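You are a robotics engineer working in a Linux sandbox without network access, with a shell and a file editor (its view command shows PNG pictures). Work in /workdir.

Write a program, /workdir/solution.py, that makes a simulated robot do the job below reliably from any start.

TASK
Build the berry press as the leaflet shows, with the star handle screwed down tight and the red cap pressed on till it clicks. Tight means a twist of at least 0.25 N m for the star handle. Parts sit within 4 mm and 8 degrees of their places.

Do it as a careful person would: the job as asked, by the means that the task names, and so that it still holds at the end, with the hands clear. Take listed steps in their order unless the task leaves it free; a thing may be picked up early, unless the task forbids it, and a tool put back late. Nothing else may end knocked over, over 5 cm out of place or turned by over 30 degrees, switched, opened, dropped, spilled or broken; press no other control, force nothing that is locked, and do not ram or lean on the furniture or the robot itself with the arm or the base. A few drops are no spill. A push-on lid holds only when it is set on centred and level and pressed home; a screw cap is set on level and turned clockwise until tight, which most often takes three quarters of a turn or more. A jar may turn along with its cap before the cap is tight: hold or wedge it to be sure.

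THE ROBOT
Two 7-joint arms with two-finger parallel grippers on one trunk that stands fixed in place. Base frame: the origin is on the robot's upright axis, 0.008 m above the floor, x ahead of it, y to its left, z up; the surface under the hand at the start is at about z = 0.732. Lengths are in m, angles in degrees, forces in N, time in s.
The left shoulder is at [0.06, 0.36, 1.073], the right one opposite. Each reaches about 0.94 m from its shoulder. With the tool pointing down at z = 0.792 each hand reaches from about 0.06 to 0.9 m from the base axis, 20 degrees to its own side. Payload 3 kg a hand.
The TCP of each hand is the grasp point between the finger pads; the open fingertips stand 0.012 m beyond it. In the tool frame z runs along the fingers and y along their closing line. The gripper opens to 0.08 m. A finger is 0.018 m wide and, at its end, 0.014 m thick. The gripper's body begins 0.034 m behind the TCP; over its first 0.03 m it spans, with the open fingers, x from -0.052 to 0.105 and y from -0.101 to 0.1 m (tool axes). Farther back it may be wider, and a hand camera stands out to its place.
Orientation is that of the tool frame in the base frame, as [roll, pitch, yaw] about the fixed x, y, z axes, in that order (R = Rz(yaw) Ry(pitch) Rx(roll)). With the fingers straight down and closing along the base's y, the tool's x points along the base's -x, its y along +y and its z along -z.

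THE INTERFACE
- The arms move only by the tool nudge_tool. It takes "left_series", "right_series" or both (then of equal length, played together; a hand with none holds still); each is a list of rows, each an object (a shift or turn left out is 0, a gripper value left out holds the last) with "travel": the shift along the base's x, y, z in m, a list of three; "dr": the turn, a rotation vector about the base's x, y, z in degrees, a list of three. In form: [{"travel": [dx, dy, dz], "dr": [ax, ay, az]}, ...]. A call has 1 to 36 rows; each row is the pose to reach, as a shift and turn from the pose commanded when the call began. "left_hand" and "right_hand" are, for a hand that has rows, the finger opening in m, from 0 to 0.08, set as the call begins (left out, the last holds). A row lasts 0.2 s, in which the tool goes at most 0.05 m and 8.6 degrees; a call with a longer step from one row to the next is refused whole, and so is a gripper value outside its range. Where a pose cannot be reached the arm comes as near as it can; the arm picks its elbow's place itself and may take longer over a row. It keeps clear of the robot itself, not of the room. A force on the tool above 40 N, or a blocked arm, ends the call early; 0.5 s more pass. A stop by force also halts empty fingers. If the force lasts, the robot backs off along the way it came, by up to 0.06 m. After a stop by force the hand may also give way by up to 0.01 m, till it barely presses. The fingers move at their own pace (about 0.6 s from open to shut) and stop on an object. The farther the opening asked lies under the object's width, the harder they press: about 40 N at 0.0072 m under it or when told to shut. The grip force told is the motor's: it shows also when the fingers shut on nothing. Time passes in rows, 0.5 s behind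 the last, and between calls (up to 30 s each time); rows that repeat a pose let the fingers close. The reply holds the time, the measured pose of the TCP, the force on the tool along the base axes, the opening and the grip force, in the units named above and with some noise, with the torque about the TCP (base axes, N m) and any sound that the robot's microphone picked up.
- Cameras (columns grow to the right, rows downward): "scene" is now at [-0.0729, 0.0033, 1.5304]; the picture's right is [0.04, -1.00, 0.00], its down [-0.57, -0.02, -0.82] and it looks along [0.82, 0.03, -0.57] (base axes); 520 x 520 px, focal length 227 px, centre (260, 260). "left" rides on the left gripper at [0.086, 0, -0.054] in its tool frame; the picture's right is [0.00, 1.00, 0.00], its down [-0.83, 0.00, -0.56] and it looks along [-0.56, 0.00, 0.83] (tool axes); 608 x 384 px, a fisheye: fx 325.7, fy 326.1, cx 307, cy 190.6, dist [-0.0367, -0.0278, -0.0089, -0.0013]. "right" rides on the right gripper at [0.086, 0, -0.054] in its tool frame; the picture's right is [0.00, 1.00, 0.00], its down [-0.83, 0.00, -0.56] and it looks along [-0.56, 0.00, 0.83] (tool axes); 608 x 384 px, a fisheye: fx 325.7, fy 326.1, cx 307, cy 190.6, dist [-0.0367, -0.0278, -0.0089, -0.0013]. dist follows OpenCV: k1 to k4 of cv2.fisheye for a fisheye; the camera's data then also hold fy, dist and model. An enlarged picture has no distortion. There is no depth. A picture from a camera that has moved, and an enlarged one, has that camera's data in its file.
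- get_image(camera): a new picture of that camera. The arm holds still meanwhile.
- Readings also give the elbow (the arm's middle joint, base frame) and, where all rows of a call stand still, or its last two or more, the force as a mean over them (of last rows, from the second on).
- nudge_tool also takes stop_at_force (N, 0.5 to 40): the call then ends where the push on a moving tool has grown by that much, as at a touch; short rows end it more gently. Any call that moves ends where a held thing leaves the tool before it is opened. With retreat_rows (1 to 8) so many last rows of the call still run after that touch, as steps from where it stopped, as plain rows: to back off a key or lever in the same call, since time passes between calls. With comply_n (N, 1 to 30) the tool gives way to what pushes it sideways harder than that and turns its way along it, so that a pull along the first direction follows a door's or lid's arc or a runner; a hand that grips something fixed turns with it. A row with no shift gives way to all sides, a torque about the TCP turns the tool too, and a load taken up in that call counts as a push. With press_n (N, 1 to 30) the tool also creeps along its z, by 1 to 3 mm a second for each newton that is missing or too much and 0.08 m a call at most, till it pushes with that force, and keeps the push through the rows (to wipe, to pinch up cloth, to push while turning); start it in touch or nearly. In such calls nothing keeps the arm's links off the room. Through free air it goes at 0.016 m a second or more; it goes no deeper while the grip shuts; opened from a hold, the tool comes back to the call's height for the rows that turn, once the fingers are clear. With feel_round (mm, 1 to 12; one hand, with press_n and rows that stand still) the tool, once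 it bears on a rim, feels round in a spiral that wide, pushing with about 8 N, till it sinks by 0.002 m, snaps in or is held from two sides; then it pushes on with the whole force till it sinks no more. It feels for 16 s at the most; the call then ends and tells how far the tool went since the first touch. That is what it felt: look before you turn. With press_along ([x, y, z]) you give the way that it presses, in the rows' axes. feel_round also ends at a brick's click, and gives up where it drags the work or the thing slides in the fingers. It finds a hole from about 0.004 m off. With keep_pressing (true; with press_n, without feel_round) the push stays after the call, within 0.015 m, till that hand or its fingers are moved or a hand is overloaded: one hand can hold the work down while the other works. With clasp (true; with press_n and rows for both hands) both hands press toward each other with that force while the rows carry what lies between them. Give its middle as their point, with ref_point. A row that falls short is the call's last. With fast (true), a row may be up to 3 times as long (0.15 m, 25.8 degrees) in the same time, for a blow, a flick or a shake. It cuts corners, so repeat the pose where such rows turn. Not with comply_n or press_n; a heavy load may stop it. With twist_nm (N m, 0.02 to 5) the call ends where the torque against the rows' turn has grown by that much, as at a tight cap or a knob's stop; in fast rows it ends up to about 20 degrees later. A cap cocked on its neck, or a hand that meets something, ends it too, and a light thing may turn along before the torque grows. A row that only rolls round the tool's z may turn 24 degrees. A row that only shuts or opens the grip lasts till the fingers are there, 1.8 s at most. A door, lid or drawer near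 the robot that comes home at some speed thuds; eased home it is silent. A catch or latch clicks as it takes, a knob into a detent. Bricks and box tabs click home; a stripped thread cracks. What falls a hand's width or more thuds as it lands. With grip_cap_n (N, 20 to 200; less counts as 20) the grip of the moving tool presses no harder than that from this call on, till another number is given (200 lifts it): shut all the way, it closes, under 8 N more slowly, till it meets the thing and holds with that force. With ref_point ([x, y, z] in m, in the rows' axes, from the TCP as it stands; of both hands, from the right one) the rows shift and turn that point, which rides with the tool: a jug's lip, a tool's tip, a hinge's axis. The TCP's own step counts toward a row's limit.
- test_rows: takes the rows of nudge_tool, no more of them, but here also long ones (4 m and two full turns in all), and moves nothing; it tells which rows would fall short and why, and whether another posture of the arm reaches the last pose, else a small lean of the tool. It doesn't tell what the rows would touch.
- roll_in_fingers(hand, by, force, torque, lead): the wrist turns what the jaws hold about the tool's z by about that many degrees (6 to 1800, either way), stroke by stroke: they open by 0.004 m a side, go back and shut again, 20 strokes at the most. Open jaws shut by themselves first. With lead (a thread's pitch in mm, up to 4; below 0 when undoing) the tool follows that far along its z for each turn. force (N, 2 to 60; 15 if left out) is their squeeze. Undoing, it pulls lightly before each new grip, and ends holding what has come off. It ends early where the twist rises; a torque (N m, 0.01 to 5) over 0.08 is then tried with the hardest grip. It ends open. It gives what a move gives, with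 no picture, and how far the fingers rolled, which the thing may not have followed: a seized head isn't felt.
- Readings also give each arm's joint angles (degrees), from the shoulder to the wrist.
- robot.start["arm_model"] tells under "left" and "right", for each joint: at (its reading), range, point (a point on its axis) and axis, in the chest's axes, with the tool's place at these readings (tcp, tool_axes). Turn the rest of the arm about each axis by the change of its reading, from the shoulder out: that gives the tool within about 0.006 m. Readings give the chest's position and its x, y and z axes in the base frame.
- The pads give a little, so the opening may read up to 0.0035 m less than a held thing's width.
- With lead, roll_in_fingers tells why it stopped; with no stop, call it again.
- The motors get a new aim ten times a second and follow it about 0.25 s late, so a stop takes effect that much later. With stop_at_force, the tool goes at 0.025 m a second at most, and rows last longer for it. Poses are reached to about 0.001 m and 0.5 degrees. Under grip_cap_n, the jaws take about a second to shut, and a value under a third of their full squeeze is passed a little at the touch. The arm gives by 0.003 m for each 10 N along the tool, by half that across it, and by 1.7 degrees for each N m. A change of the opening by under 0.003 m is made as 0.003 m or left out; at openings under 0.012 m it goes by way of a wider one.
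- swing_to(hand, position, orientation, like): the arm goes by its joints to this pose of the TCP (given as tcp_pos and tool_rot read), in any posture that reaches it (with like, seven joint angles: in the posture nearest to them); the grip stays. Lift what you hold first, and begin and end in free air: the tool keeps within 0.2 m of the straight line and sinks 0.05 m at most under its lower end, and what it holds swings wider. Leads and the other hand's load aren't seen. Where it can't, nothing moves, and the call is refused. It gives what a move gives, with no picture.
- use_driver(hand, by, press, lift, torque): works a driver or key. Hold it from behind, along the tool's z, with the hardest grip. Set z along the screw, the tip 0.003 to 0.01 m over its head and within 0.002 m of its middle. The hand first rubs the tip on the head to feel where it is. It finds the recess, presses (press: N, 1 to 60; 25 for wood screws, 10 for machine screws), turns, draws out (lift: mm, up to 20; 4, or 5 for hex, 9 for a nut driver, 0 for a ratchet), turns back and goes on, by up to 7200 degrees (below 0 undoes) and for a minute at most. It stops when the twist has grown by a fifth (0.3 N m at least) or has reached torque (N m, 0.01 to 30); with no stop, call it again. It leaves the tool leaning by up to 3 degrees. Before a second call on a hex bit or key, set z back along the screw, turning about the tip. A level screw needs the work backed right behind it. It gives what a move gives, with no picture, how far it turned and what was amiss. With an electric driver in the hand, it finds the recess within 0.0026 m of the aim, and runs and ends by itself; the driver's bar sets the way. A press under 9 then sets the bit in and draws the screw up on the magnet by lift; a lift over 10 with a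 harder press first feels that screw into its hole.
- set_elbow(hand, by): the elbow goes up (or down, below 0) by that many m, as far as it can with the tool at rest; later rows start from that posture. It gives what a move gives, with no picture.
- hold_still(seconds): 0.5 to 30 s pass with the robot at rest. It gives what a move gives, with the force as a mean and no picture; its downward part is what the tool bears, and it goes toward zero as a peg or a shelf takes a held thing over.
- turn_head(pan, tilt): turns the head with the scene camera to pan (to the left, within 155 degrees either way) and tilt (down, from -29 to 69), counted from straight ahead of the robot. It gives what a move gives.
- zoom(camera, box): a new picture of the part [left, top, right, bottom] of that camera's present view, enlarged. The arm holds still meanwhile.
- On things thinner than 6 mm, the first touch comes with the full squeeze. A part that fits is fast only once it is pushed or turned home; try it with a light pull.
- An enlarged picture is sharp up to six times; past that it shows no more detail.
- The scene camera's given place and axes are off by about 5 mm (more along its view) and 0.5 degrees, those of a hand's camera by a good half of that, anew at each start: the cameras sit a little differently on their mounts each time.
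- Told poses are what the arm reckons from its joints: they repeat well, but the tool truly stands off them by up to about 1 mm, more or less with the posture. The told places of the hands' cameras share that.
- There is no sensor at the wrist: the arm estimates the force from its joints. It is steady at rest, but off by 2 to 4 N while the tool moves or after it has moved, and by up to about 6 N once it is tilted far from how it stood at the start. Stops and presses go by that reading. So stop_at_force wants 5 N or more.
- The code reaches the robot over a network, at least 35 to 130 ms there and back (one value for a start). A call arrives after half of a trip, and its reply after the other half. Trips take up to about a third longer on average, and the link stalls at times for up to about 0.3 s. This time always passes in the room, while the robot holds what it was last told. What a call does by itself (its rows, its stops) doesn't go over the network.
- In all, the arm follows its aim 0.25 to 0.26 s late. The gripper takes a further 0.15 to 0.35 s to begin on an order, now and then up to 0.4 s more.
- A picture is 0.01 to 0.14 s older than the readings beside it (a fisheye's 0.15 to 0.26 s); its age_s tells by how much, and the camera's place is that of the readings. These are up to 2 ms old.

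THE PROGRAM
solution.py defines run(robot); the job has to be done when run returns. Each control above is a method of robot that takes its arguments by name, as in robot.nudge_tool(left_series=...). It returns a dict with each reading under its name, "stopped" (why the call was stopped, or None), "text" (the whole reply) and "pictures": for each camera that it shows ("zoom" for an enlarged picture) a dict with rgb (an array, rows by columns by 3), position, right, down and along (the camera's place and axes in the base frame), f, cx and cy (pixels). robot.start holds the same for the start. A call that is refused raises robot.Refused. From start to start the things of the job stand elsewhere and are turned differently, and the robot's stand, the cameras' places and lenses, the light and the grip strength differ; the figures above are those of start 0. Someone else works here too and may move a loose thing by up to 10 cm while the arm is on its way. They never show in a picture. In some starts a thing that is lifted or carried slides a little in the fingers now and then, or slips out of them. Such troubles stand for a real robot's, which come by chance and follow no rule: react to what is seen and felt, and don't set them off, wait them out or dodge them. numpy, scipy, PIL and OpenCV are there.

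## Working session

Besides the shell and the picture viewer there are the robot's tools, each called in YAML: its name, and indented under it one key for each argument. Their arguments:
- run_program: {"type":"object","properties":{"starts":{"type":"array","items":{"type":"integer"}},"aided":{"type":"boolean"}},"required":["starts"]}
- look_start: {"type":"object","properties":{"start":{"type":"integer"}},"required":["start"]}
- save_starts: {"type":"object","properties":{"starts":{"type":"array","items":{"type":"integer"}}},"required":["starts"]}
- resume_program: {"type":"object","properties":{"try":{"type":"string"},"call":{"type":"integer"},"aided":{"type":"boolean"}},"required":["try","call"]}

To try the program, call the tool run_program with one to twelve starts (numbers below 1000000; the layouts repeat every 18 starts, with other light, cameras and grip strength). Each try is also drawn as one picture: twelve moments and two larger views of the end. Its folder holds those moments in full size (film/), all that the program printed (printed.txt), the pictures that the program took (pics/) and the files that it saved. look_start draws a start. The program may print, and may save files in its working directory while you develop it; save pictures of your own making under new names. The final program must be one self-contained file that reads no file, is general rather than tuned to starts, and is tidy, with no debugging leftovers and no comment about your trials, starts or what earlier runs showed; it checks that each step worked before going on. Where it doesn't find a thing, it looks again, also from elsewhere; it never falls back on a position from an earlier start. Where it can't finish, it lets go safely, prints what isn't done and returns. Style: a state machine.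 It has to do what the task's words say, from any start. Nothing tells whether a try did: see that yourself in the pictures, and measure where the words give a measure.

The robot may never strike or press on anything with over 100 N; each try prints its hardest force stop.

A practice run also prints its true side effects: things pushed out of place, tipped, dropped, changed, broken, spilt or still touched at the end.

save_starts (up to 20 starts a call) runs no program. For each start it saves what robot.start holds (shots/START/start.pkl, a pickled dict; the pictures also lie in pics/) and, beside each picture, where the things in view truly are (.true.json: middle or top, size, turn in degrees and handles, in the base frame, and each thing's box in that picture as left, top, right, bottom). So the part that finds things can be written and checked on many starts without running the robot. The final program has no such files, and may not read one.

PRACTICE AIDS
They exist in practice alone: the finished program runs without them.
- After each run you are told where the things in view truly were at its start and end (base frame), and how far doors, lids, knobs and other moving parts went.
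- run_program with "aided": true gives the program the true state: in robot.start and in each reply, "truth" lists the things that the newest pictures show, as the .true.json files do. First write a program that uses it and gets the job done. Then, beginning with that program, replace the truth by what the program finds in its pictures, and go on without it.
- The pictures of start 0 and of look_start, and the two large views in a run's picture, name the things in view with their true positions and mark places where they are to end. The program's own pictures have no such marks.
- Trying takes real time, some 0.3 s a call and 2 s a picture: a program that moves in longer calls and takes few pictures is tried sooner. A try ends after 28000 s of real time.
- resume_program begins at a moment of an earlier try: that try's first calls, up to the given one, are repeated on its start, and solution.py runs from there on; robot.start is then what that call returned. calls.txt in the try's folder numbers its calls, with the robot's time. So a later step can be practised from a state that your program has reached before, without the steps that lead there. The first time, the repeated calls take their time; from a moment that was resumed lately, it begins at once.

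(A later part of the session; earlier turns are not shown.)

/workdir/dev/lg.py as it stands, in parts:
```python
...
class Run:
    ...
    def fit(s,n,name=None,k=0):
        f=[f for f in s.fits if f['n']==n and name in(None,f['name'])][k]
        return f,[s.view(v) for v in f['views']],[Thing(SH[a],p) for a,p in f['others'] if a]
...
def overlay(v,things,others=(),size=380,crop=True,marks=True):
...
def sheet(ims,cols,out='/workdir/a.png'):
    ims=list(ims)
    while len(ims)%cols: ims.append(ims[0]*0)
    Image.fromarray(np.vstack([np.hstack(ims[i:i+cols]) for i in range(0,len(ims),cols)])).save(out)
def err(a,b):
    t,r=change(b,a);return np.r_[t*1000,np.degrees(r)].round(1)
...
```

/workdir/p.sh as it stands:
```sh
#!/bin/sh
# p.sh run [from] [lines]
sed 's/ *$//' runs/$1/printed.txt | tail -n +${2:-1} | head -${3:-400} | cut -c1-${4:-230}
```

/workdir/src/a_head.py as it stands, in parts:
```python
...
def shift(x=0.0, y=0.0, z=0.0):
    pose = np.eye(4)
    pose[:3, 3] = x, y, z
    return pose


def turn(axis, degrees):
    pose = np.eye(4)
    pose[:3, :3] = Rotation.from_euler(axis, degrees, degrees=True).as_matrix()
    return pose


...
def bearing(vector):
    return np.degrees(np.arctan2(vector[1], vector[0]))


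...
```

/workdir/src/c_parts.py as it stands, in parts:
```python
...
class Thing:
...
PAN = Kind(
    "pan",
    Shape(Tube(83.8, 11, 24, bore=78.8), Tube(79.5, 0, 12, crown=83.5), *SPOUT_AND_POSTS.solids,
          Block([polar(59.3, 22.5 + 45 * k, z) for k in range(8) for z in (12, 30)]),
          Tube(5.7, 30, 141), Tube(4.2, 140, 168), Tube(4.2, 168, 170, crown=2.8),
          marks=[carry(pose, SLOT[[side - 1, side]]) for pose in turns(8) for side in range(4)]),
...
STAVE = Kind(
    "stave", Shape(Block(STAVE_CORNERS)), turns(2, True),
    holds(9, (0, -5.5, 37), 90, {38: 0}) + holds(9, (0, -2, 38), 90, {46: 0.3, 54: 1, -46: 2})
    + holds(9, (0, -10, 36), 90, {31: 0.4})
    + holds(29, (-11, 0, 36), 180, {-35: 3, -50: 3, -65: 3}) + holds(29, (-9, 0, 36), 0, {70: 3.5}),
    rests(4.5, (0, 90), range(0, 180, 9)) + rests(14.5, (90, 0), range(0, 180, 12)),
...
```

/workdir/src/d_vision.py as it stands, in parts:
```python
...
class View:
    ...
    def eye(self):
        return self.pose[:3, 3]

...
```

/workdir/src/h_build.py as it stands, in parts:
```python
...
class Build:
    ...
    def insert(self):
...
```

run_program:
  starts: [190,181,182,183,184,185]
  aided: true

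```text
start 190: the program ran to its end; ended at 697 s after 366 calls; force stops 0; side effects: none; picture: runs/036_start190/film.png
truly, at the start (base frame, m): berry press pan middle [0.577, -0.115, 0.827], turned 3.0 degrees; oak stave middle [0.666, 0.02, 0.787], turned -92.0 degrees; oak stave middle [0.668, 0.072, 0.787], turned -92.0 degrees; oak stave middle [0.67, 0.124, 0.787], turned -92.0 degrees; oak stave middle [0.672, 0.176, 0.787], turned -92.0 degrees; oak stave middle [0.566, 0.024, 0.787], turned -92.0 degrees; oak stave middle [0.568, 0.076, 0.787], turned -92.0 degrees; oak stave middle [0.57, 0.128, 0.787], turned -92.0 degrees; oak stave middle [0.572, 0.18, 0.787], turned -92.0 degrees; basket hoop middle [0.66, -0.305, 0.751], turned -92.0 degrees; pressing plate middle [0.643, -0.481, 0.763], turned 52.0 degrees; spacer block middle [0.505, -0.307, 0.764], turned -15.0 degrees; thrust washer middle [0.486, -0.447, 0.747], turned -4.0 degrees; star handle middle [0.474, -0.521, 0.745], turned -157.0 degrees; spindle cap middle [0.467, 0.108, 0.741], turned 87.0 degrees; press parts board middle [0.611, -0.123, 0.744], turned -92.0 degrees
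truly, at the end (base frame, m): berry press pan middle [0.577, -0.115, 0.827], turned 3.0 degrees; oak stave middle [0.607, -0.068, 0.799], turned -132.0 degrees; oak stave middle [0.623, -0.1, 0.799], turned -177.0 degrees; oak stave middle [0.595, 0.0, 0.753], turned -84.0 degrees; oak stave middle [0.542, -0.072, 0.799], turned 138.0 degrees; oak stave middle [0.531, -0.105, 0.799], turned 3.0 degrees; oak stave middle [0.611, -0.133, 0.799], turned -42.0 degrees; oak stave middle [0.546, -0.137, 0.799], turned 48.0 degrees; oak stave middle [0.579, -0.149, 0.799], turned 94.0 degrees; basket hoop middle [0.66, -0.305, 0.751], turned -92.0 degrees; pressing plate middle [0.643, -0.481, 0.763], turned 52.0 degrees; spacer block middle [0.505, -0.307, 0.764], turned -15.0 degrees; thrust washer middle [0.486, -0.447, 0.747], turned -4.0 degrees; star handle middle [0.474, -0.521, 0.745], turned -157.0 degrees; spindle cap middle [0.467, 0.108, 0.741], turned 87.0 degrees

start 181: the program ran to its end; ended at 402 s after 221 calls; force stops 0; side effects: none; picture: runs/036_start181/film.png
truly, at the start (base frame, m): berry press pan middle [0.647, -0.018, 0.844], turned -86.0 degrees; oak stave middle [0.693, 0.131, 0.804], turned -86.0 degrees; oak stave middle [0.689, 0.183, 0.804], turned -86.0 degrees; oak stave middle [0.685, 0.235, 0.804], turned -86.0 degrees; oak stave middle [0.681, 0.287, 0.804], turned -86.0 degrees; oak stave middle [0.593, 0.123, 0.804], turned -86.0 degrees; oak stave middle [0.589, 0.175, 0.804], turned -86.0 degrees; oak stave middle [0.585, 0.227, 0.804], turned -86.0 degrees; oak stave middle [0.581, 0.279, 0.804], turned -86.0 degrees; basket hoop middle [0.722, -0.193, 0.768], turned -86.0 degrees; pressing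 plate middle [0.778, -0.338, 0.78], turned -37.0 degrees; spacer block middle [0.565, -0.167, 0.781], turned 113.0 degrees; thrust washer middle [0.618, -0.295, 0.764], turned 30.0 degrees; star handle middle [0.543, -0.417, 0.762], turned 26.0 degrees; spindle cap middle [0.538, 0.239, 0.769], turned -91.0 degrees; press parts board middle [0.654, -0.017, 0.761], turned -86.0 degrees
truly, at the end (base frame, m): berry press pan middle [0.647, -0.018, 0.844], turned -86.0 degrees; oak stave middle [0.693, 0.131, 0.804], turned -86.0 degrees; oak stave middle [0.689, 0.183, 0.804], turned -86.0 degrees; oak stave middle [0.685, 0.235, 0.804], turned -86.0 degrees; oak stave middle [0.681, 0.287, 0.804], turned -86.0 degrees; oak stave middle [0.594, 0.116, 0.803], turned -86.0 degrees; oak stave middle [0.575, 0.282, 0.818], turned -84.0 degrees; oak stave middle [0.476, 0.085, 0.759], turned -49.0 degrees; oak stave middle [0.663, -0.063, 0.816], turned 95.0 degrees; basket hoop middle [0.722, -0.193, 0.768], turned -86.0 degrees; pressing plate middle [0.778, -0.338, 0.78], turned -37.0 degrees; spacer block middle [0.565, -0.167, 0.781], turned 113.0 degrees; thrust washer middle [0.618, -0.295, 0.764], turned 30.0 degrees; star handle middle [0.543, -0.417, 0.762], turned 26.0 degrees; spindle cap middle [0.538, 0.239, 0.769], turned -91.0 degrees

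start 182: the program ran to its end; ended at 1020 s after 519 calls; force stops 0; side effects: none; picture: runs/036_start182/film.png
truly, at the start (base frame, m): berry press pan middle [0.754, -0.019, 0.828], turned 174.0 degrees; oak stave middle [0.824, 0.12, 0.788], turned -96.0 degrees; oak stave middle [0.83, 0.171, 0.788], turned -96.0 degrees; oak stave middle [0.836, 0.223, 0.788], turned -96.0 degrees; oak stave middle [0.842, 0.275, 0.788], turned -96.0 degrees; oak stave middle [0.725, 0.131, 0.788], turned -96.0 degrees; oak stave middle [0.731, 0.182, 0.788], turned -96.0 degrees; oak stave middle [0.736, 0.234, 0.788], turned -96.0 degrees; oak stave middle [0.742, 0.286, 0.788], turned -96.0 degrees; basket hoop middle [0.802, -0.227, 0.752], turned -94.0 degrees; pressing plate middle [0.812, -0.412, 0.764], turned 155.0 degrees; spacer block middle [0.588, -0.318, 0.763], turned 148.0 degrees; thrust washer middle [0.698, -0.251, 0.748], turned 84.0 degrees; star handle middle [0.705, -0.333, 0.755], turned -87.0 degrees; spindle cap middle [0.787, 0.202, 0.753], turned 153.0 degrees; press parts board middle [0.759, -0.019, 0.745], turned -96.0 degrees
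truly, at the end (base frame, m): berry press pan middle [0.691, -0.014, 0.828], turned 160.0 degrees; oak stave middle [0.672, -0.068, 0.8], turned -110.0 degrees; oak stave middle [0.706, -0.067, 0.8], turned -65.0 degrees; oak stave middle [0.73, -0.041, 0.8], turned 160.0 degrees; oak stave middle [0.644, -0.009, 0.8], turned 160.0 degrees; oak stave middle [0.645, -0.044, 0.8], turned -155.0 degrees; oak stave middle [0.729, -0.005, 0.8], turned -155.0 degrees; oak stave middle [0.667, 0.017, 0.8], turned 115.0 degrees; oak stave middle [0.703, 0.019, 0.8], turned -110.0 degrees; basket hoop middle [0.688, -0.025, 0.818], turned -99.0 degrees; pressing plate middle [0.687, -0.025, 0.794], turned -30.0 degrees; spacer block middle [0.686, -0.026, 0.837], turned -77.0 degrees; thrust washer middle [0.687, -0.024, 0.864], turned 93.0 degrees; star handle middle [0.687, -0.025, 0.881], turned -97.0 degrees; spindle cap middle [0.687, -0.025, 0.911], turned 149.0 degrees

start 183: the program ran to its end; ended at 982 s after 491 calls; force stops 0; side effects: none; picture: runs/036_start183/film.png
truly, at the start (base frame, m): berry press pan middle [0.696, 0.09, 0.828], turned -92.0 degrees; oak stave middle [0.757, 0.233, 0.788], turned -92.0 degrees; oak stave middle [0.759, 0.285, 0.788], turned -92.0 degrees; oak stave middle [0.76, 0.337, 0.788], turned -92.0 degrees; oak stave middle [0.762, 0.389, 0.788], turned -92.0 degrees; oak stave middle [0.657, 0.236, 0.788], turned -92.0 degrees; oak stave middle [0.659, 0.288, 0.788], turned -92.0 degrees; oak stave middle [0.66, 0.34, 0.788], turned -92.0 degrees; oak stave middle [0.662, 0.392, 0.788], turned -92.0 degrees; basket hoop middle [0.781, -0.109, 0.752], turned -7.0 degrees; pressing plate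 middle [0.713, -0.266, 0.764], turned -81.0 degrees; spacer block middle [0.575, -0.043, 0.765], turned 61.0 degrees; thrust washer middle [0.658, -0.078, 0.748], turned 77.0 degrees; star handle middle [0.593, -0.212, 0.755], turned 15.0 degrees; spindle cap middle [0.699, 0.318, 0.753], turned -85.0 degrees; press parts board middle [0.703, 0.09, 0.746], turned -92.0 degrees
truly, at the end (base frame, m): berry press pan middle [0.696, 0.09, 0.828], turned -92.0 degrees; oak stave middle [0.661, 0.091, 0.8], turned 178.0 degrees; oak stave middle [0.676, 0.123, 0.8], turned 133.0 degrees; oak stave middle [0.709, 0.136, 0.8], turned -92.0 degrees; oak stave middle [0.74, 0.121, 0.8], turned -137.0 degrees; oak stave middle [0.754, 0.088, 0.8], turned -2.0 degrees; oak stave middle [0.674, 0.058, 0.8], turned 43.0 degrees; oak stave middle [0.706, 0.044, 0.8], turned 88.0 degrees; oak stave middle [0.739, 0.056, 0.8], turned 133.0 degrees; basket hoop middle [0.707, 0.089, 0.819], turned 27.0 degrees; pressing plate middle [0.707, 0.089, 0.794], turned -8.0 degrees; spacer block middle [0.707, 0.09, 0.837], turned 105.0 degrees; thrust washer middle [0.707, 0.09, 0.864], turned -30.0 degrees; star handle middle [0.708, 0.09, 0.881], turned 71.0 degrees; spindle cap middle [0.708, 0.09, 0.911], turned -117.0 degrees

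start 184: the program ran to its end; ended at 685 s after 373 calls; force stops 0; side effects: none; picture: runs/036_start184/film.png
truly, at the start (base frame, m): berry press pan middle [0.691, 0.05, 0.832], turned -93.0 degrees; oak stave middle [0.756, 0.191, 0.792], turned -93.0 degrees; oak stave middle [0.759, 0.243, 0.792], turned -93.0 degrees; oak stave middle [0.762, 0.295, 0.792], turned -93.0 degrees; oak stave middle [0.765, 0.347, 0.792], turned -93.0 degrees; oak stave middle [0.657, 0.197, 0.792], turned -93.0 degrees; oak stave middle [0.66, 0.249, 0.792], turned -93.0 degrees; oak stave middle [0.663, 0.301, 0.792], turned -93.0 degrees; oak stave middle [0.666, 0.353, 0.792], turned -93.0 degrees; basket hoop middle [0.743, -0.133, 0.756], turned -93.0 degrees; pressing plate middle [0.719, -0.358, 0.765], turned -163.0 degrees; spacer block middle [0.591, -0.111, 0.769], turned 57.0 degrees; thrust washer middle [0.573, -0.286, 0.752], turned 107.0 degrees; star handle middle [0.64, -0.25, 0.759], turned -172.0 degrees; press parts board middle [0.698, 0.049, 0.749], turned -93.0 degrees
truly, at the end (base frame, m): berry press pan middle [0.691, 0.05, 0.832], turned -93.0 degrees; oak stave middle [0.657, 0.052, 0.804], turned 176.0 degrees; oak stave middle [0.804, 0.216, 0.751], turned 142.0 degrees; oak stave middle [0.673, 0.083, 0.804], turned 132.0 degrees; oak stave middle [0.738, 0.08, 0.804], turned -138.0 degrees; oak stave middle [0.749, 0.047, 0.804], turned -4.0 degrees; oak stave middle [0.669, 0.019, 0.804], turned 41.0 degrees; oak stave middle [0.733, 0.015, 0.804], turned 132.0 degrees; oak stave middle [0.7, 0.003, 0.804], turned 87.0 degrees; basket hoop middle [0.743, -0.133, 0.756], turned -93.0 degrees; pressing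 plate middle [0.719, -0.358, 0.765], turned -163.0 degrees; spacer block middle [0.591, -0.111, 0.769], turned 57.0 degrees; thrust washer middle [0.573, -0.286, 0.752], turned 107.0 degrees; star handle middle [0.64, -0.25, 0.759], turned -172.0 degrees; spindle cap middle [0.71, 0.362, 0.757], turned -3.0 degrees

start 185: the program ran to its end; ended at 979 s after 507 calls; force stops 0; side effects: none; picture: runs/036_start185/film.png
truly, at the start (base frame, m): berry press pan middle [0.651, -0.08, 0.826], turned -95.0 degrees; oak stave middle [0.721, 0.06, 0.786], turned -95.0 degrees; oak stave middle [0.725, 0.112, 0.786], turned -95.0 degrees; oak stave middle [0.73, 0.163, 0.786], turned -95.0 degrees; oak stave middle [0.734, 0.215, 0.786], turned -95.0 degrees; oak stave middle [0.621, 0.069, 0.786], turned -95.0 degrees; oak stave middle [0.626, 0.12, 0.786], turned -95.0 degrees; oak stave middle [0.63, 0.172, 0.786], turned -95.0 degrees; oak stave middle [0.635, 0.224, 0.786], turned -95.0 degrees; basket hoop middle [0.697, -0.264, 0.75], turned -95.0 degrees; pressing plate middle [0.653, -0.486, 0.76], turned 7.0 degrees; spacer block middle [0.585, -0.246, 0.763], turned -179.0 degrees; thrust washer middle [0.528, -0.239, 0.746], turned -169.0 degrees; star handle middle [0.697, -0.392, 0.753], turned -5.0 degrees; spindle cap middle [0.809, 0.247, 0.751], turned 83.0 degrees; press parts board middle [0.658, -0.08, 0.744], turned -95.0 degrees
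truly, at the end (base frame, m): berry press pan middle [0.652, -0.08, 0.826], turned -95.0 degrees; oak stave middle [0.618, -0.077, 0.798], turned 175.0 degrees; oak stave middle [0.628, -0.11, 0.798], turned -140.0 degrees; oak stave middle [0.699, -0.051, 0.798], turned -140.0 degrees; oak stave middle [0.667, -0.035, 0.798], turned -95.0 degrees; oak stave middle [0.693, -0.116, 0.798], turned 131.0 degrees; oak stave middle [0.659, -0.127, 0.798], turned 85.0 degrees; oak stave middle [0.634, -0.045, 0.798], turned -50.0 degrees; oak stave middle [0.709, -0.085, 0.798], turned -5.0 degrees; basket hoop middle [0.663, -0.081, 0.817], turned -69.0 degrees; pressing plate middle [0.663, -0.081, 0.792], turned 79.0 degrees; spacer block middle [0.664, -0.081, 0.835], turned 160.0 degrees; thrust washer middle [0.663, -0.081, 0.862], turned 106.0 degrees; star handle middle [0.663, -0.081, 0.879], turned 9.0 degrees; spindle cap middle [0.663, -0.081, 0.91], turned 62.0 degrees
```

```bash
cd /workdir; grep -nE '^[a-z_]+: |Not done|Traceback|heard' runs/036_start*/printed.txt | cut -c10-220 | head -60
```

```text
start181/printed.txt:20:inspect: the stave is 1 mm beside and 5 mm above its seat
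start181/printed.txt:38:approach: the stave is not where it should be
start181/printed.txt:59:insert: the stave caught on the way to its seat
start181/printed.txt:66:approach: the stave is not where it should be
start181/printed.txt:78:carry: the left hand did not arrive: it fell short
start181/printed.txt:87:insert: the stave caught on the way to its seat
start181/printed.txt:90:Not done: stave, stave, stave, stave, stave, stave, stave, stave, hoop, pressing plate, spacer, washer, star handle, red cap
start182/printed.txt:234:    1001.6 # 504 nudge_tool ['heard: snap'] [0.6864, -0.0267, 0.9323] [-4.7, 3.2, 20.0] 0.0
start183/printed.txt:235:    964.9 # 476 nudge_tool ['heard: snap'] [0.7086, 0.0919, 0.9343] [-2.0, 2.7, 13.3] 0.0
start184/printed.txt:92:carry: the left hand did not arrive: stopped in row 4 (left hand): the held thing left the tool; the commanded pose is now the measured one
start184/printed.txt:128:approach: there is no way to take the stave
start184/printed.txt:135:approach: there is no way to take the stave
start184/printed.txt:143:approach: there is no way to take the stave
start184/printed.txt:150:approach: there is no way to take the stave
start184/printed.txt:158:approach: there is no way to take the stave
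start184/printed.txt:165:approach: there is no way to take the stave
start184/printed.txt:167:Not done: stave, hoop, pressing plate, spacer, washer, star handle, red cap
start185/printed.txt:236:    958.5 # 491 nudge_tool ['heard: snap'] [0.6637, -0.0812, 0.9314] [-0.4, 1.8, 19.4] 0.0
start190/printed.txt:87:    314.7 # 191 nudge_tool ['heard: thud', 'stopped in row 30 (left hand): the held thing left the tool'] [0.5681, -0.0338, 0.963] [-0.2, -1.2, -2.1] 0.0
start190/printed.txt:88:carry: the left hand did not arrive: stopped in row 30 (left hand): the held thing left the tool; the commanded pose is now the measured one
start190/printed.txt:125:approach: there is no way to take the stave
start190/printed.txt:132:approach: there is no way to take the stave
start190/printed.txt:139:approach: there is no way to take the stave
start190/printed.txt:147:approach: there is no way to take the stave
start190/printed.txt:154:approach: there is no way to take the stave
start190/printed.txt:161:approach: there is no way to take the stave
start190/printed.txt:163:Not done: stave, hoop, pressing plate, spacer, washer, star handle, red cap
```

```bash
cd /workdir; ./p.sh 036_start181 1 110 170
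```

```text
0.0 # 0 SURVEY  l [ 17 -11   6 135   1  56  22] w 0.08 cpu 0
6.3 # 11 CALIBRATE  l [ -2 -30 -18 147 -10  62 -13] w 0.08 cpu 4
64.2 # 51 ARRANGE  l [-41 -30  18 147  10  62 -30] w 0.08 cpu 18
64.2 # 51 APPROACH stave l [-41 -30  18 147  10  62 -30] w 0.08 cpu 20
      #54 fit stave v1 q0.91 moved [ 7.8 -3.4  4.6] [ 1.7  0.2 -0. ] tilt 2/0 err [0.6 1.  3.5]
      #57 fit stave v2 q0.90 moved [ 0.1 -0.6  0.6] [-1.1 -0.1 -0.1] tilt 1/0 err [0.7 0.5 4. ]
85.8 # 57 PICK stave l [-21  38  33  96 -10  89  22] w 0.0375 cpu 22 cost 0.38 lift 0 hold 0
      #62 fit stave v1 q0.90 moved [ 0.2 -0.  -0.3] [ 0.2 -0.   0.1] tilt 0/0 err [0.7 0.9 4.5]
      #62 fit stave v1 q0.90 moved [ 0.3 -0.1 -0.5] [ 0.2 -0.1  0.1] tilt 0/0 err [0.7 0.9 4.8]
94.8 # 62 CARRY stave l [-20  39  32  97 -10  87  20] w 0.0085 cpu 22
      #66 fit stave v1 q0.90 moved [ 0.  -0.  -0.2] [ 0.  -0.1 -0. ] tilt 0/0 err [-1.1 -0.6  4.9]
      #66 fit stave v1 q0.85 moved [ 0.3 -0.  -0.5] [ 0.1 -0.2 -0.2] tilt 0/0 err [-1.1 -0.6  5.2]
      #66 fit pan v1 q0.73 moved [0.4 0.1 0. ] [-0. -0. -0.] tilt 0/0 err [-0.1 -0.1 -1.1]
105.5 # 67 INSERT stave l [  2  48  44  97 -92  47 -79] w 0.0084 cpu 22 cost 0.69 lift 1 hold -1
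    107.9 # 68 nudge_tool ['stopped in row 9 (left hand): the force on the tool changed by as much as was asked'] [0.657, -0.0634, 0.8577] [0.0, 2.0, 3.5] 0.0085
113.6 # 71 INSPECT stave l [  2  45  44  98 -88  47 -81] w 0.0165 cpu 22
      #77 fit pan v2 q0.70 moved [-0.8  0.2  0.4] [ 0.  -0.   0.1] tilt 0/0 err [-0.9  0.1 -0.8]
      #77 fit stave v2 q0.91 moved [-1.  -0.4  4. ] [-1.   0.8  0.2] tilt 1/0 err [-0.9 -1.2  4.5]
      misfit [1.5 5.3 0.9] | -0
inspect: the stave is 1 mm beside and 5 mm above its seat
118.4 # 77 RECOVER stave l [ -6  34  46 113 -88  42 -76] w 0.08 cpu 24
122.0 # 79 FIND stave l [-10  29  50 114 -81  43 -82] w 0.08 cpu 24
128.7 # 90 APPROACH stave l [-47 -31  24 147  14  63 -33] w 0.08 cpu 25
      #93 fit stave v1 q0.86 moved [ 7.6 -3.7  4. ] [ 2.   0.4 -0.3] tilt 2/0 err [0.5 0.8 2.8]
      #96 fit stave v2 q0.87 moved [ 0.2 -0.2  1.6] [-1.5 -0.1  0.2] tilt 1/0 err [0.7 0.7 4.4]
137.3 # 96 PICK stave l [-20  43  39  93 -12  90  29] w 0.0368 cpu 27 cost 0.41 lift 0 hold 0
      #101 fit stave v1 q0.88 moved [-0.1  0.1 -0.2] [ 0.3 -0.2  0.3] tilt 0/1 err [0.4 0.1 5.6]
      #101 fit stave v1 q0.88 moved [-0.1 -0.  -0.4] [ 0.5 -0.4  0.5] tilt 0/1 err [ 0.5 -0.   5.8]
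146.4 # 101 CARRY stave l [-21  44  40  93 -13  88  27] w 0.0085 cpu 27
      #105 fit stave v1 q0.35 moved [0.9 0.  0.7] [-0.1  0.2  0. ] tilt 0/1 err [ -0.3   0.2 -26.2]
      #105 fit stave v1 q0.54 moved [-0.1 -0.1 -2.7] [-0.4  5.6  0.2] tilt 6/1 err [ -3.2   0.1 -24.2]
      #105 fit pan v1 q0.77 moved [1.3 2.7 0.3] [ 0.  -0.  -0.1] tilt 0/0 err [-1.   0.6 -0.5]
155.1 # 105 PARK stave l [ -1  51  49  97 -95  51 -79] w 0.009 cpu 27
    157.2 # 106 set_elbow [] [0.6553, -0.0666, 0.8811] [-0.3, -0.8, -0.3] 0.009
172.6 # 112 APPROACH stave l [  3  28   4 106   4  79  10] w 0.016 cpu 28
      #115 fit stave v1 q0.79 moved [-1.3 -0.4  1.8] [ 0.6 -0.1 -0.1] tilt 1/0 err [  0.4  -0.3 -12.5]
      #118 fit stave v2 q0.53 moved [ 0.1  1.7 10.2] [ 0.4 -0.1  0.1] tilt 1/0 err [ 0.6  1.4 -2.3]
approach: the stave is not where it should be
177.8 # 118 RECOVER stave l [ 3 32  4 99  4 87 10] w 0.0367 cpu 29
181.1 # 120 FIND stave l [ 3 28  4 98  5 92 11] w 0.0437 cpu 29
      #138 fit stave v2 q0.67 moved [-1.4 -1.8  4.8] [ 1.3 -0.7  0.5] tilt 2/0 err [-1.  -2.  -7.7]
      #138 fit stave v2 q0.66 moved [-4.2  1.5  2. ] [5.2 7.2 1.9] tilt 179/0 err [-0.1 -0.9 -1. ]
201.2 # 138 APPROACH stave l [ 22   5  12 141 -73  61 -40] w 0.0797 cpu 50
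      #141 fit stave v1 q0.86 moved [ 1.2 -0.   6.8] [-1.2  1.  -0.5] tilt 1/0 err [ 0.2 -2.1 -0.9]
      #144 fit stave v2 q0.90 moved [0.2 2.3 5.5] [-0.8 -0.6  0.3] tilt 0/0 err [0.4 0.2 4.6]
228.9 # 144 PICK stave l [ 5 31  2 99  5 88 10] w 0.0374 cpu 51 cost 0.10 lift 0 hold 0
      #149 fit stave v1 q0.88 moved [ 0.5 -0.1  0.1] [0.  0.1 0.1] tilt 0/0 err [0.3 0.1 4.9]
      #149 fit stave v1 q0.88 moved [ 0.7 -0.1 -0.1] [0.  0.1 0.1] tilt 0/0 err [0.2 0.1 5.2]
237.8 # 149 CARRY stave l [  4  31   2 100   6  86   9] w 0.0084 cpu 51
      #153 fit stave v1 q0.29 moved [0.8 0.2 0.7] [-0.1  0.1  0.1] tilt 0/6 err [ 0.1 -6.1 28.1]
      #153 fit stave v1 q0.53 moved [ 1.3  0.1 -1.3] [-0.3 -5.4  0.4] tilt 5/6 err [-0.8 -6.1 29.9]
      #153 fit pan v1 q0.74 moved [1.5 2.6 0.3] [ 0.  -0.  -0.1] tilt 0/0 err [-0.9  0.5 -0.3]
      #155 fit stave v1 q0.62 moved [-0.   0.  -0.3] [-0.1 -0.1  0.1] tilt 0/7 err [-0.8 -5.6 28.2]
      #155 fit stave v1 q0.56 moved [ 0.1  0.2 -0.5] [-0.4 -0.2  0.3] tilt 1/7 err [-0.8 -5.7 28.4]
      #155 fit pan v1 q0.77 moved [-0.6  0.   0.3] [ 0.  -0.  -0.2] tilt 0/0 err [-1.5  0.6  0.1]
249.9 # 156 INSERT stave l [ 29  39  11  99 -82  34 -71] w 0.009 cpu 53 cost 0.91 lift 1 hold -1
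    251.2 # 157 nudge_tool ['stopped in row 3 (left hand): the force on the tool changed by as much as was asked'] [0.6512, -0.0666, 0.8767] [1.3, -0.8, 2.5] 0.009
    266.9 # 158 nudge_tool ['the left tool went since the first touch: [0.013, -0.0018, -0.0005]', 'stopped in row 2 (left hand): it sank and bears again, or is held from
insert: the stave caught on the way to its seat
268.1 # 159 RECOVER stave l [ 29  40  11  96 -78  35 -78] w 0.009 cpu 53
268.1 # 159 PARK stave l [ 29  40  11  96 -78  35 -78] w 0.009 cpu 53
    278.2 # 163 nudge_tool ['stopped in row 4 (left hand): the force on the tool changed by as much as was asked'] [0.5958, 0.1292, 0.8636] [0.9, -0.7, -0.7] 0.009
282.3 # 165 APPROACH stave l [14 42  4 80 14 99 21] w 0.016 cpu 53
      #168 fit stave v1 q0.71 moved [ 8.4 -2.7  0.4] [ 5.3  1.7 -0.6] tilt 5/12 err [ 1.2  9.4 27.1]
      #171 fit stave v2 q0.21 moved [0.2 1.1 1.6] [ 0.4 -0.1 -0.3] tilt 6/12 err [ 1.3 10.5 28.7]
approach: the stave is not where it should be
288.2 # 171 RECOVER stave l [18 38  3 84  7 89 24] w 0.0375 cpu 54
291.6 # 173 FIND stave l [18 35  3 82  7 95 25] w 0.0445 cpu 54
      #191 fit stave v2 q0.75 moved [ 2.9  1.7 -1. ] [ 3.1 -1.9 -6.9] tilt 169/12 err [-1.8 -1.2 -0.5]
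      #191 fit stave v2 q0.73 moved [-1.2 -2.5 -7.4] [-2.6  0.5  8.2] tilt 9/12 err [-2.2 -1.1  3.5]
311.9 # 191 APPROACH stave l [ 41  13   6 130 -74  60 -44] w 0.0795 cpu 76
      #194 fit stave v1 q0.92 moved [ 7.7 -3.2  4.5] [ 1.4  0.1 -0.4] tilt 1/0 err [0.8 1.5 3.4]
      #197 fit stave v2 q0.88 moved [ 0.1 -0.2  0.9] [-0.9  0.   0.2] tilt 1/0 err [0.9 1.3 4.3]
341.4 # 197 PICK stave l [20 38 -5 89 13 91 15] w 0.0374 cpu 78 cost 0.40 lift 0 hold 0
      #202 fit stave v1 q0.93 moved [ 0.  -0.1 -0.3] [ 0.4 -0.   0.2] tilt 0/0 err [0.7 0.  4.5]
      #202 fit stave v1 q0.93 moved [ 0.3 -0.3 -0.6] [ 0.7 -0.1  0.2] tilt 0/0 err [ 0.6 -0.1  4.8]
350.4 # 202 CARRY stave l [19 39 -5 89 14 89 14] w 0.0085 cpu 78
carry: the left hand did not arrive: it fell short
359.1 # 205 RECOVER stave l [ 33  37   4  99 -66  28 -84] w 0.009 cpu 78
359.1 # 205 CARRY stave l [ 33  37   4  99 -66  28 -84] w 0.009 cpu 78
      #207 fit stave v1 q0.36 moved [ 1.4 -0.1  1.4] [0.1 0.  0. ] tilt 0/1 err [-0.9 -2.3 26.9]
      #207 fit stave v1 q0.35 moved [ 1.7 -0.7  1.5] [ 0.6 -2.9 -1.4] tilt 3/1 err [-0.6 -1.7 27. ]
      #207 fit pan v1 q0.78 moved [2.  2.7 0.4] [ 0.  -0.  -0.2] tilt 0/0 err [-0.9  0.7  0.4]
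361.9 # 208 INSERT stave l [ 33  38   4  99 -67  27 -83] w 0.009 cpu 79 cost 0.74 lift 1 hold -1
    363.1 # 209 nudge_tool ['stopped in row 4 (left hand): the force on the tool changed by as much as was asked'] [0.6544, -0.065, 0.8779] [-1.0, 1.1, 1.1] 0.009
    378.4 # 210 nudge_tool ['the left tool went since the first touch: [0.0103, 0.004, -0.0004]', 'stopped in row 2 (left hand): it sank and bears again, or is held from 
insert: the stave caught on the way to its seat
379.6 # 211 GIVE_UP stave l [ 34  39   2  97 -68  28 -81] w 0.009 cpu 79
379.6 # 211 PARK stave l [ 34  39   2  97 -68  28 -81] w 0.009 cpu 79
Not done: stave, stave, stave, stave, stave, stave, stave, stave, hoop, pressing plate, spacer, washer, star handle, red cap
```

```bash
cd /workdir; export OMP_NUM_THREADS=1 OPENBLAS_NUM_THREADS=1; python dev/lg.py 036_start181 57:stave 62:stave 66:stave 77:stave 036_start183 57:stave  2>&1 | cut -c1-200 | tail -5; python - <<'E'
import sys;sys.path.insert(0,'dev')
from lg import *
R=Run('036_start181');print([x for x in R.log[57]['truth'] if 'stave' in x['name']][0])
for f in R.fits:
    if f['name']=='board': print(f['n'],f['q'],f['pose'][:3,3],bearing(f['pose'][:3,0]))
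E
```

```text
                                    ~~~~~^^^^^^^^^^^^^^^^^^^^^^^^^^^^^^^^^^^^^^^^^^^^^^^^^^^^^^^^^
  File "/workdir/dev/lg.py", line 31, in fit
    f=[f for f in s.fits if f['n']==n and name in(None,f['name'])][k]
      ~~~~~~~~~~~~~~~~~~~~~~~~~~~~~~~~~~~~~~~~~~~~~~~~~~~~~~~~~~~~^^^
IndexError: list index out of range
{'name': 'oak stave', 'centre': [0.693, 0.131, 0.804], 'size': [0.009, 0.029, 0.09], 'yaw': -86.0, 'tilt': 0, 'foot_top_z': [0.759, 0.849]}
11 0.5636612920148942 [ 0.68 -0.02  0.75] 4.505912769157796
11 0.48430225639103686 [ 0.68 -0.07  0.75] 4.487344994125072
50 0.5489930900260589 [ 0.65 -0.01  0.76] 4.524760382454451
50 0.5340598170316326 [ 0.65 -0.01  0.76] 4.43536598215096
```

View /workdir/a.png

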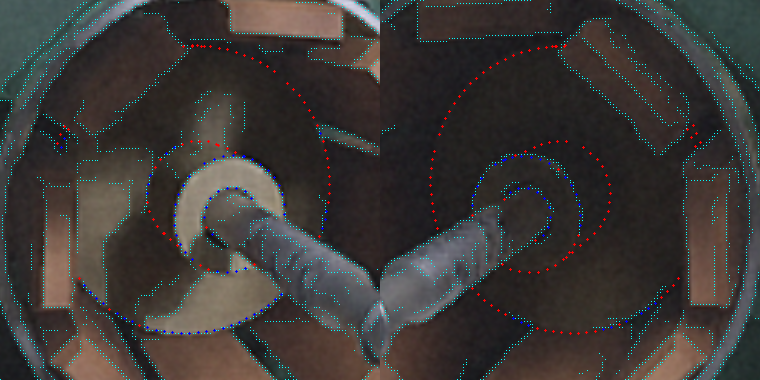

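```bash
cd /workdir; export OMP_NUM_THREADS=1 OPENBLAS_NUM_THREADS=1; python - <<'E' 2>&1 | cut -c1-200 | tail
import sys;sys.path.insert(0,'dev')
from lg import *
ims=[]
for r in '036_start181','036_start183':
    R=Run(r);n=[f['n'] for f in R.fits if f['state']=='approach' and len(f['views'])==2][0]
    f,V,O=R.fit(n,'stave')
    t=min([x for x in R.log[n]['truth'] if 'stave' in x['name']],key=lambda x:norm(f['pose'][:3,3]-x['centre']))
    T=Thing(STAVE.shape,shift(*t['centre'])@turn('z',t['yaw']));print(t)
    ims+=[overlay(V[0],[Thing(STAVE.shape,f['pose'])],O,500),overlay(V[0],[T],O,500),overlay(V[1],[T],O,500,marks=False)]
sheet(ims,3)
E
```

```text
{'name': 'oak stave', 'centre': [0.581, 0.279, 0.804], 'size': [0.009, 0.029, 0.09], 'yaw': -86.0, 'tilt': 0, 'foot_top_z': [0.759, 0.849]}
{'name': 'oak stave', 'centre': [0.66, 0.34, 0.788], 'size': [0.009, 0.029, 0.09], 'yaw': -92.0, 'tilt': 0, 'foot_top_z': [0.743, 0.833]}
```

View /workdir/a.png

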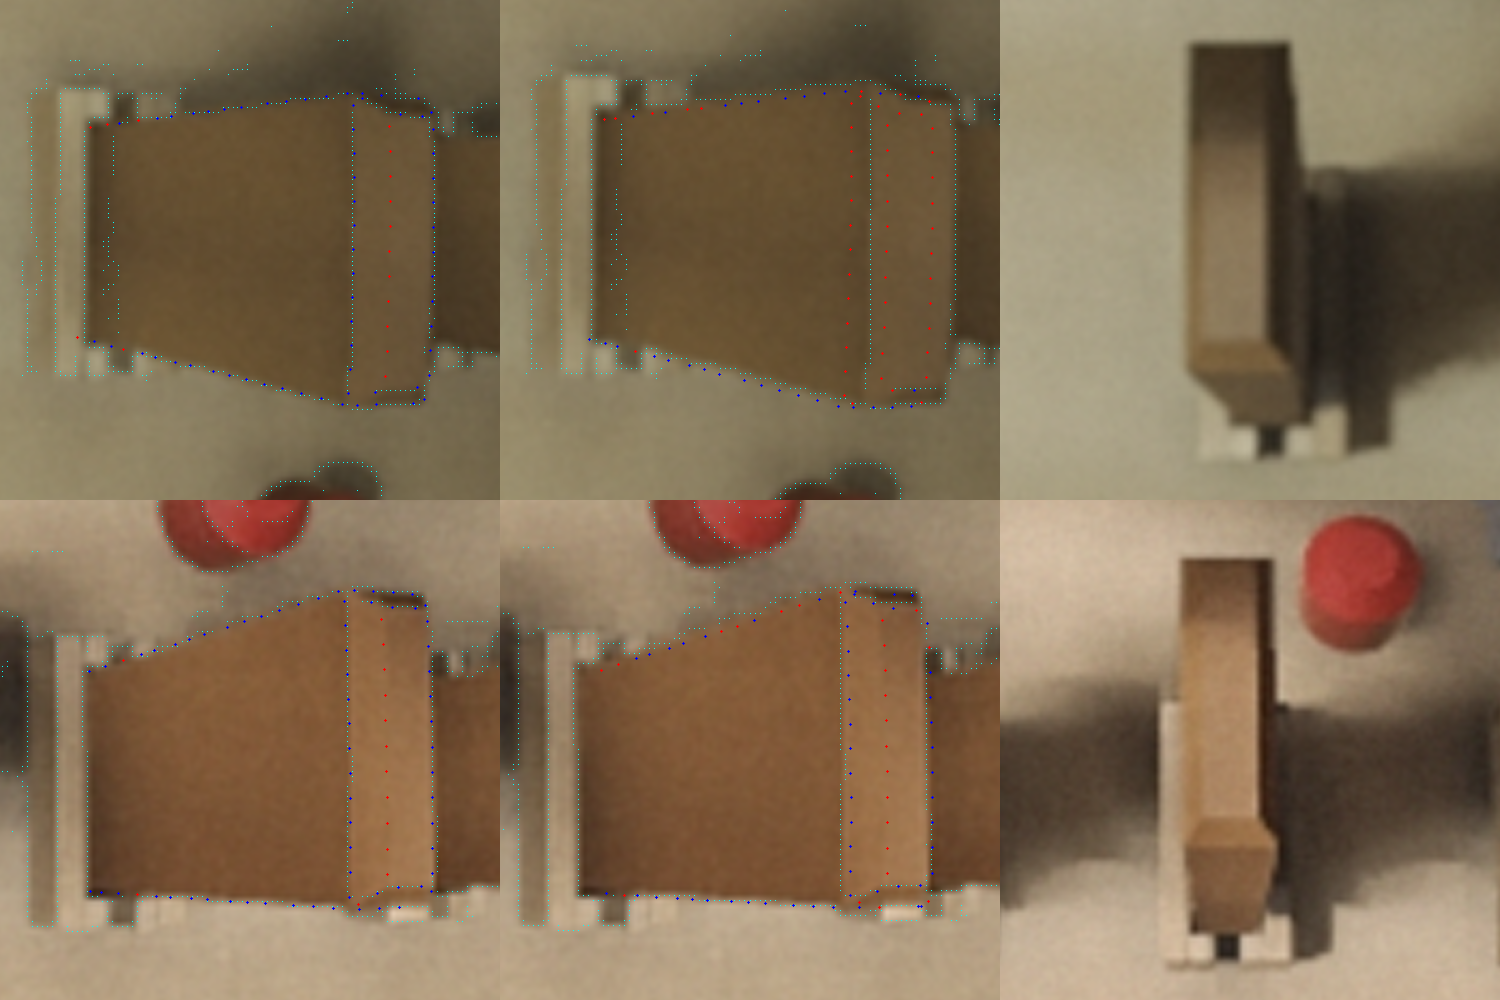

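```bash
cd /workdir; export OMP_NUM_THREADS=1 OPENBLAS_NUM_THREADS=1; python - <<'E' 2>&1 | cut -c1-200 | tail -40
import sys;sys.path.insert(0,'dev')
from lg import *
for r in '036_start181','036_start183':
    R=Run(r)
    P=[x for x in R.log[57 if 57 in R.log else 1+max(n for n in R.log if n<50)]['truth'] if 'pan' in x['name']][0];pan=shift(*P['centre'])@turn('z',P['yaw'])@shift(0,.012,-.085)
    for f in R.fits:
        if f['name']=='pan' and f['state'] in('survey','calibrate'): print(f['n'],f['views'],round(f['q'],2),err(f['start'],pan)[:3],err(f['pose'],pan))
    for c in 'left','right','scene':
        L=[l for l in R.log.values() if l['cam']==c][-1];print(c,err(L['mount'],np.eye(4)))
E
```

```text
11 [11] 0.59 [ 36.   -7.8 -14. ] [ 35.3  -8.6 -13.   -0.   -0.   89.7]
50 [50] 0.59 [ 35.3  -8.6 -13. ] [ 32.3  -6.5 -13.6  -0.   -0.  180. ]
50 [14] 0.32 [ 32.3  -6.5 -13.6] [   5.9    4.1  -17.9    0.     0.  -179.8]
50 [17] 0.85 [  5.9   4.1 -17.9] [  -5.4    3.5   10.9    0.     0.  -179.7]
50 [21] 0.87 [-5.4  3.5 10.9] [  -1.9   -5.7   11.4    0.    -0.  -179.7]
50 [24] 0.84 [-1.9 -5.7 11.4] [   8.4    3.5    8.6    0.    -0.  -179.6]
50 [29] 0.79 [8.4 3.5 8.6] [  -1.8   -0.4   -4.6    0.    -0.  -179.6]
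50 [32] 0.87 [-1.8 -0.4 -4.6] [   2.2   -3.6   -5.3    0.    -0.  -179.4]
50 [36] 0.86 [ 2.2 -3.6 -5.3] [   0.8    2.8   -5.     0.    -0.  -179.3]
50 [39] 0.89 [ 0.8  2.8 -5. ] [   1.5   -1.1   -6.6    0.    -0.  -179.5]
left [-3.9  2.5  8.4  0.   0.  -0. ]
right [0. 0. 0. 0. 0. 0.]
scene [ -6.2  12.9 -30.1  -0.    0.   -0. ]
13 [13] 0.83 [ 2.  10.4  2. ] [ 2.9 12.3  2.1  0.   0.  91. ]
54 [54] 0.86 [ 2.9 12.3  2.1] [ 3.6 12.5  1.4  0.   0.   0.9]
54 [16] 0.86 [ 3.6 12.5  1.4] [ 0.9 -2.3  7.5  0.   0.   0.5]
54 [19] 0.89 [ 0.9 -2.3  7.5] [-0.2  5.9  7.   0.   0.   0.5]
54 [23] 0.91 [-0.2  5.9  7. ] [-4.7  0.9  7.6  0.   0.   0.3]
54 [26] 0.91 [-4.7  0.9  7.6] [0.2 5.5 7.9 0.  0.  0.4]
54 [31] 0.89 [0.2 5.5 7.9] [-1.4  2.5 -1.6  0.   0.   0.4]
54 [34] 0.91 [-1.4  2.5 -1.6] [-0.9  1.6 -3.5  0.   0.   0.4]
54 [38] 0.9 [-0.9  1.6 -3.5] [-1.9 -0.7 -3.2 -0.   0.   0.3]
54 [41] 0.88 [-1.9 -0.7 -3.2] [ 1.1 -2.7 -1.7  0.   0.   0.3]
left [ 1.9 -1.   8.1 -0.   0.1 -0. ]
right [ 2.3 -1.8 -2.   0.  -0.2  0. ]
scene [11.   4.7 -2.7 -0.   0.   0. ]
```

```bash
cd /workdir; export OMP_NUM_THREADS=1 OPENBLAS_NUM_THREADS=1; python - <<'E' 2>&1 | cut -c1-200 | tail -40
import sys;sys.path.insert(0,'dev')
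from lg import *
R=Run('036_start181');ims=[]
for n,k in (11,0),(50,0),(50,1):
    f,V,O=R.fit(n,'pan',k);V[0].mount.pose=np.eye(4)
    ims.append(overlay(V[0],[Thing(PAN.shape,f['pose'])],O,500))
sheet(ims,3)
E
```

```text
(no output)
```

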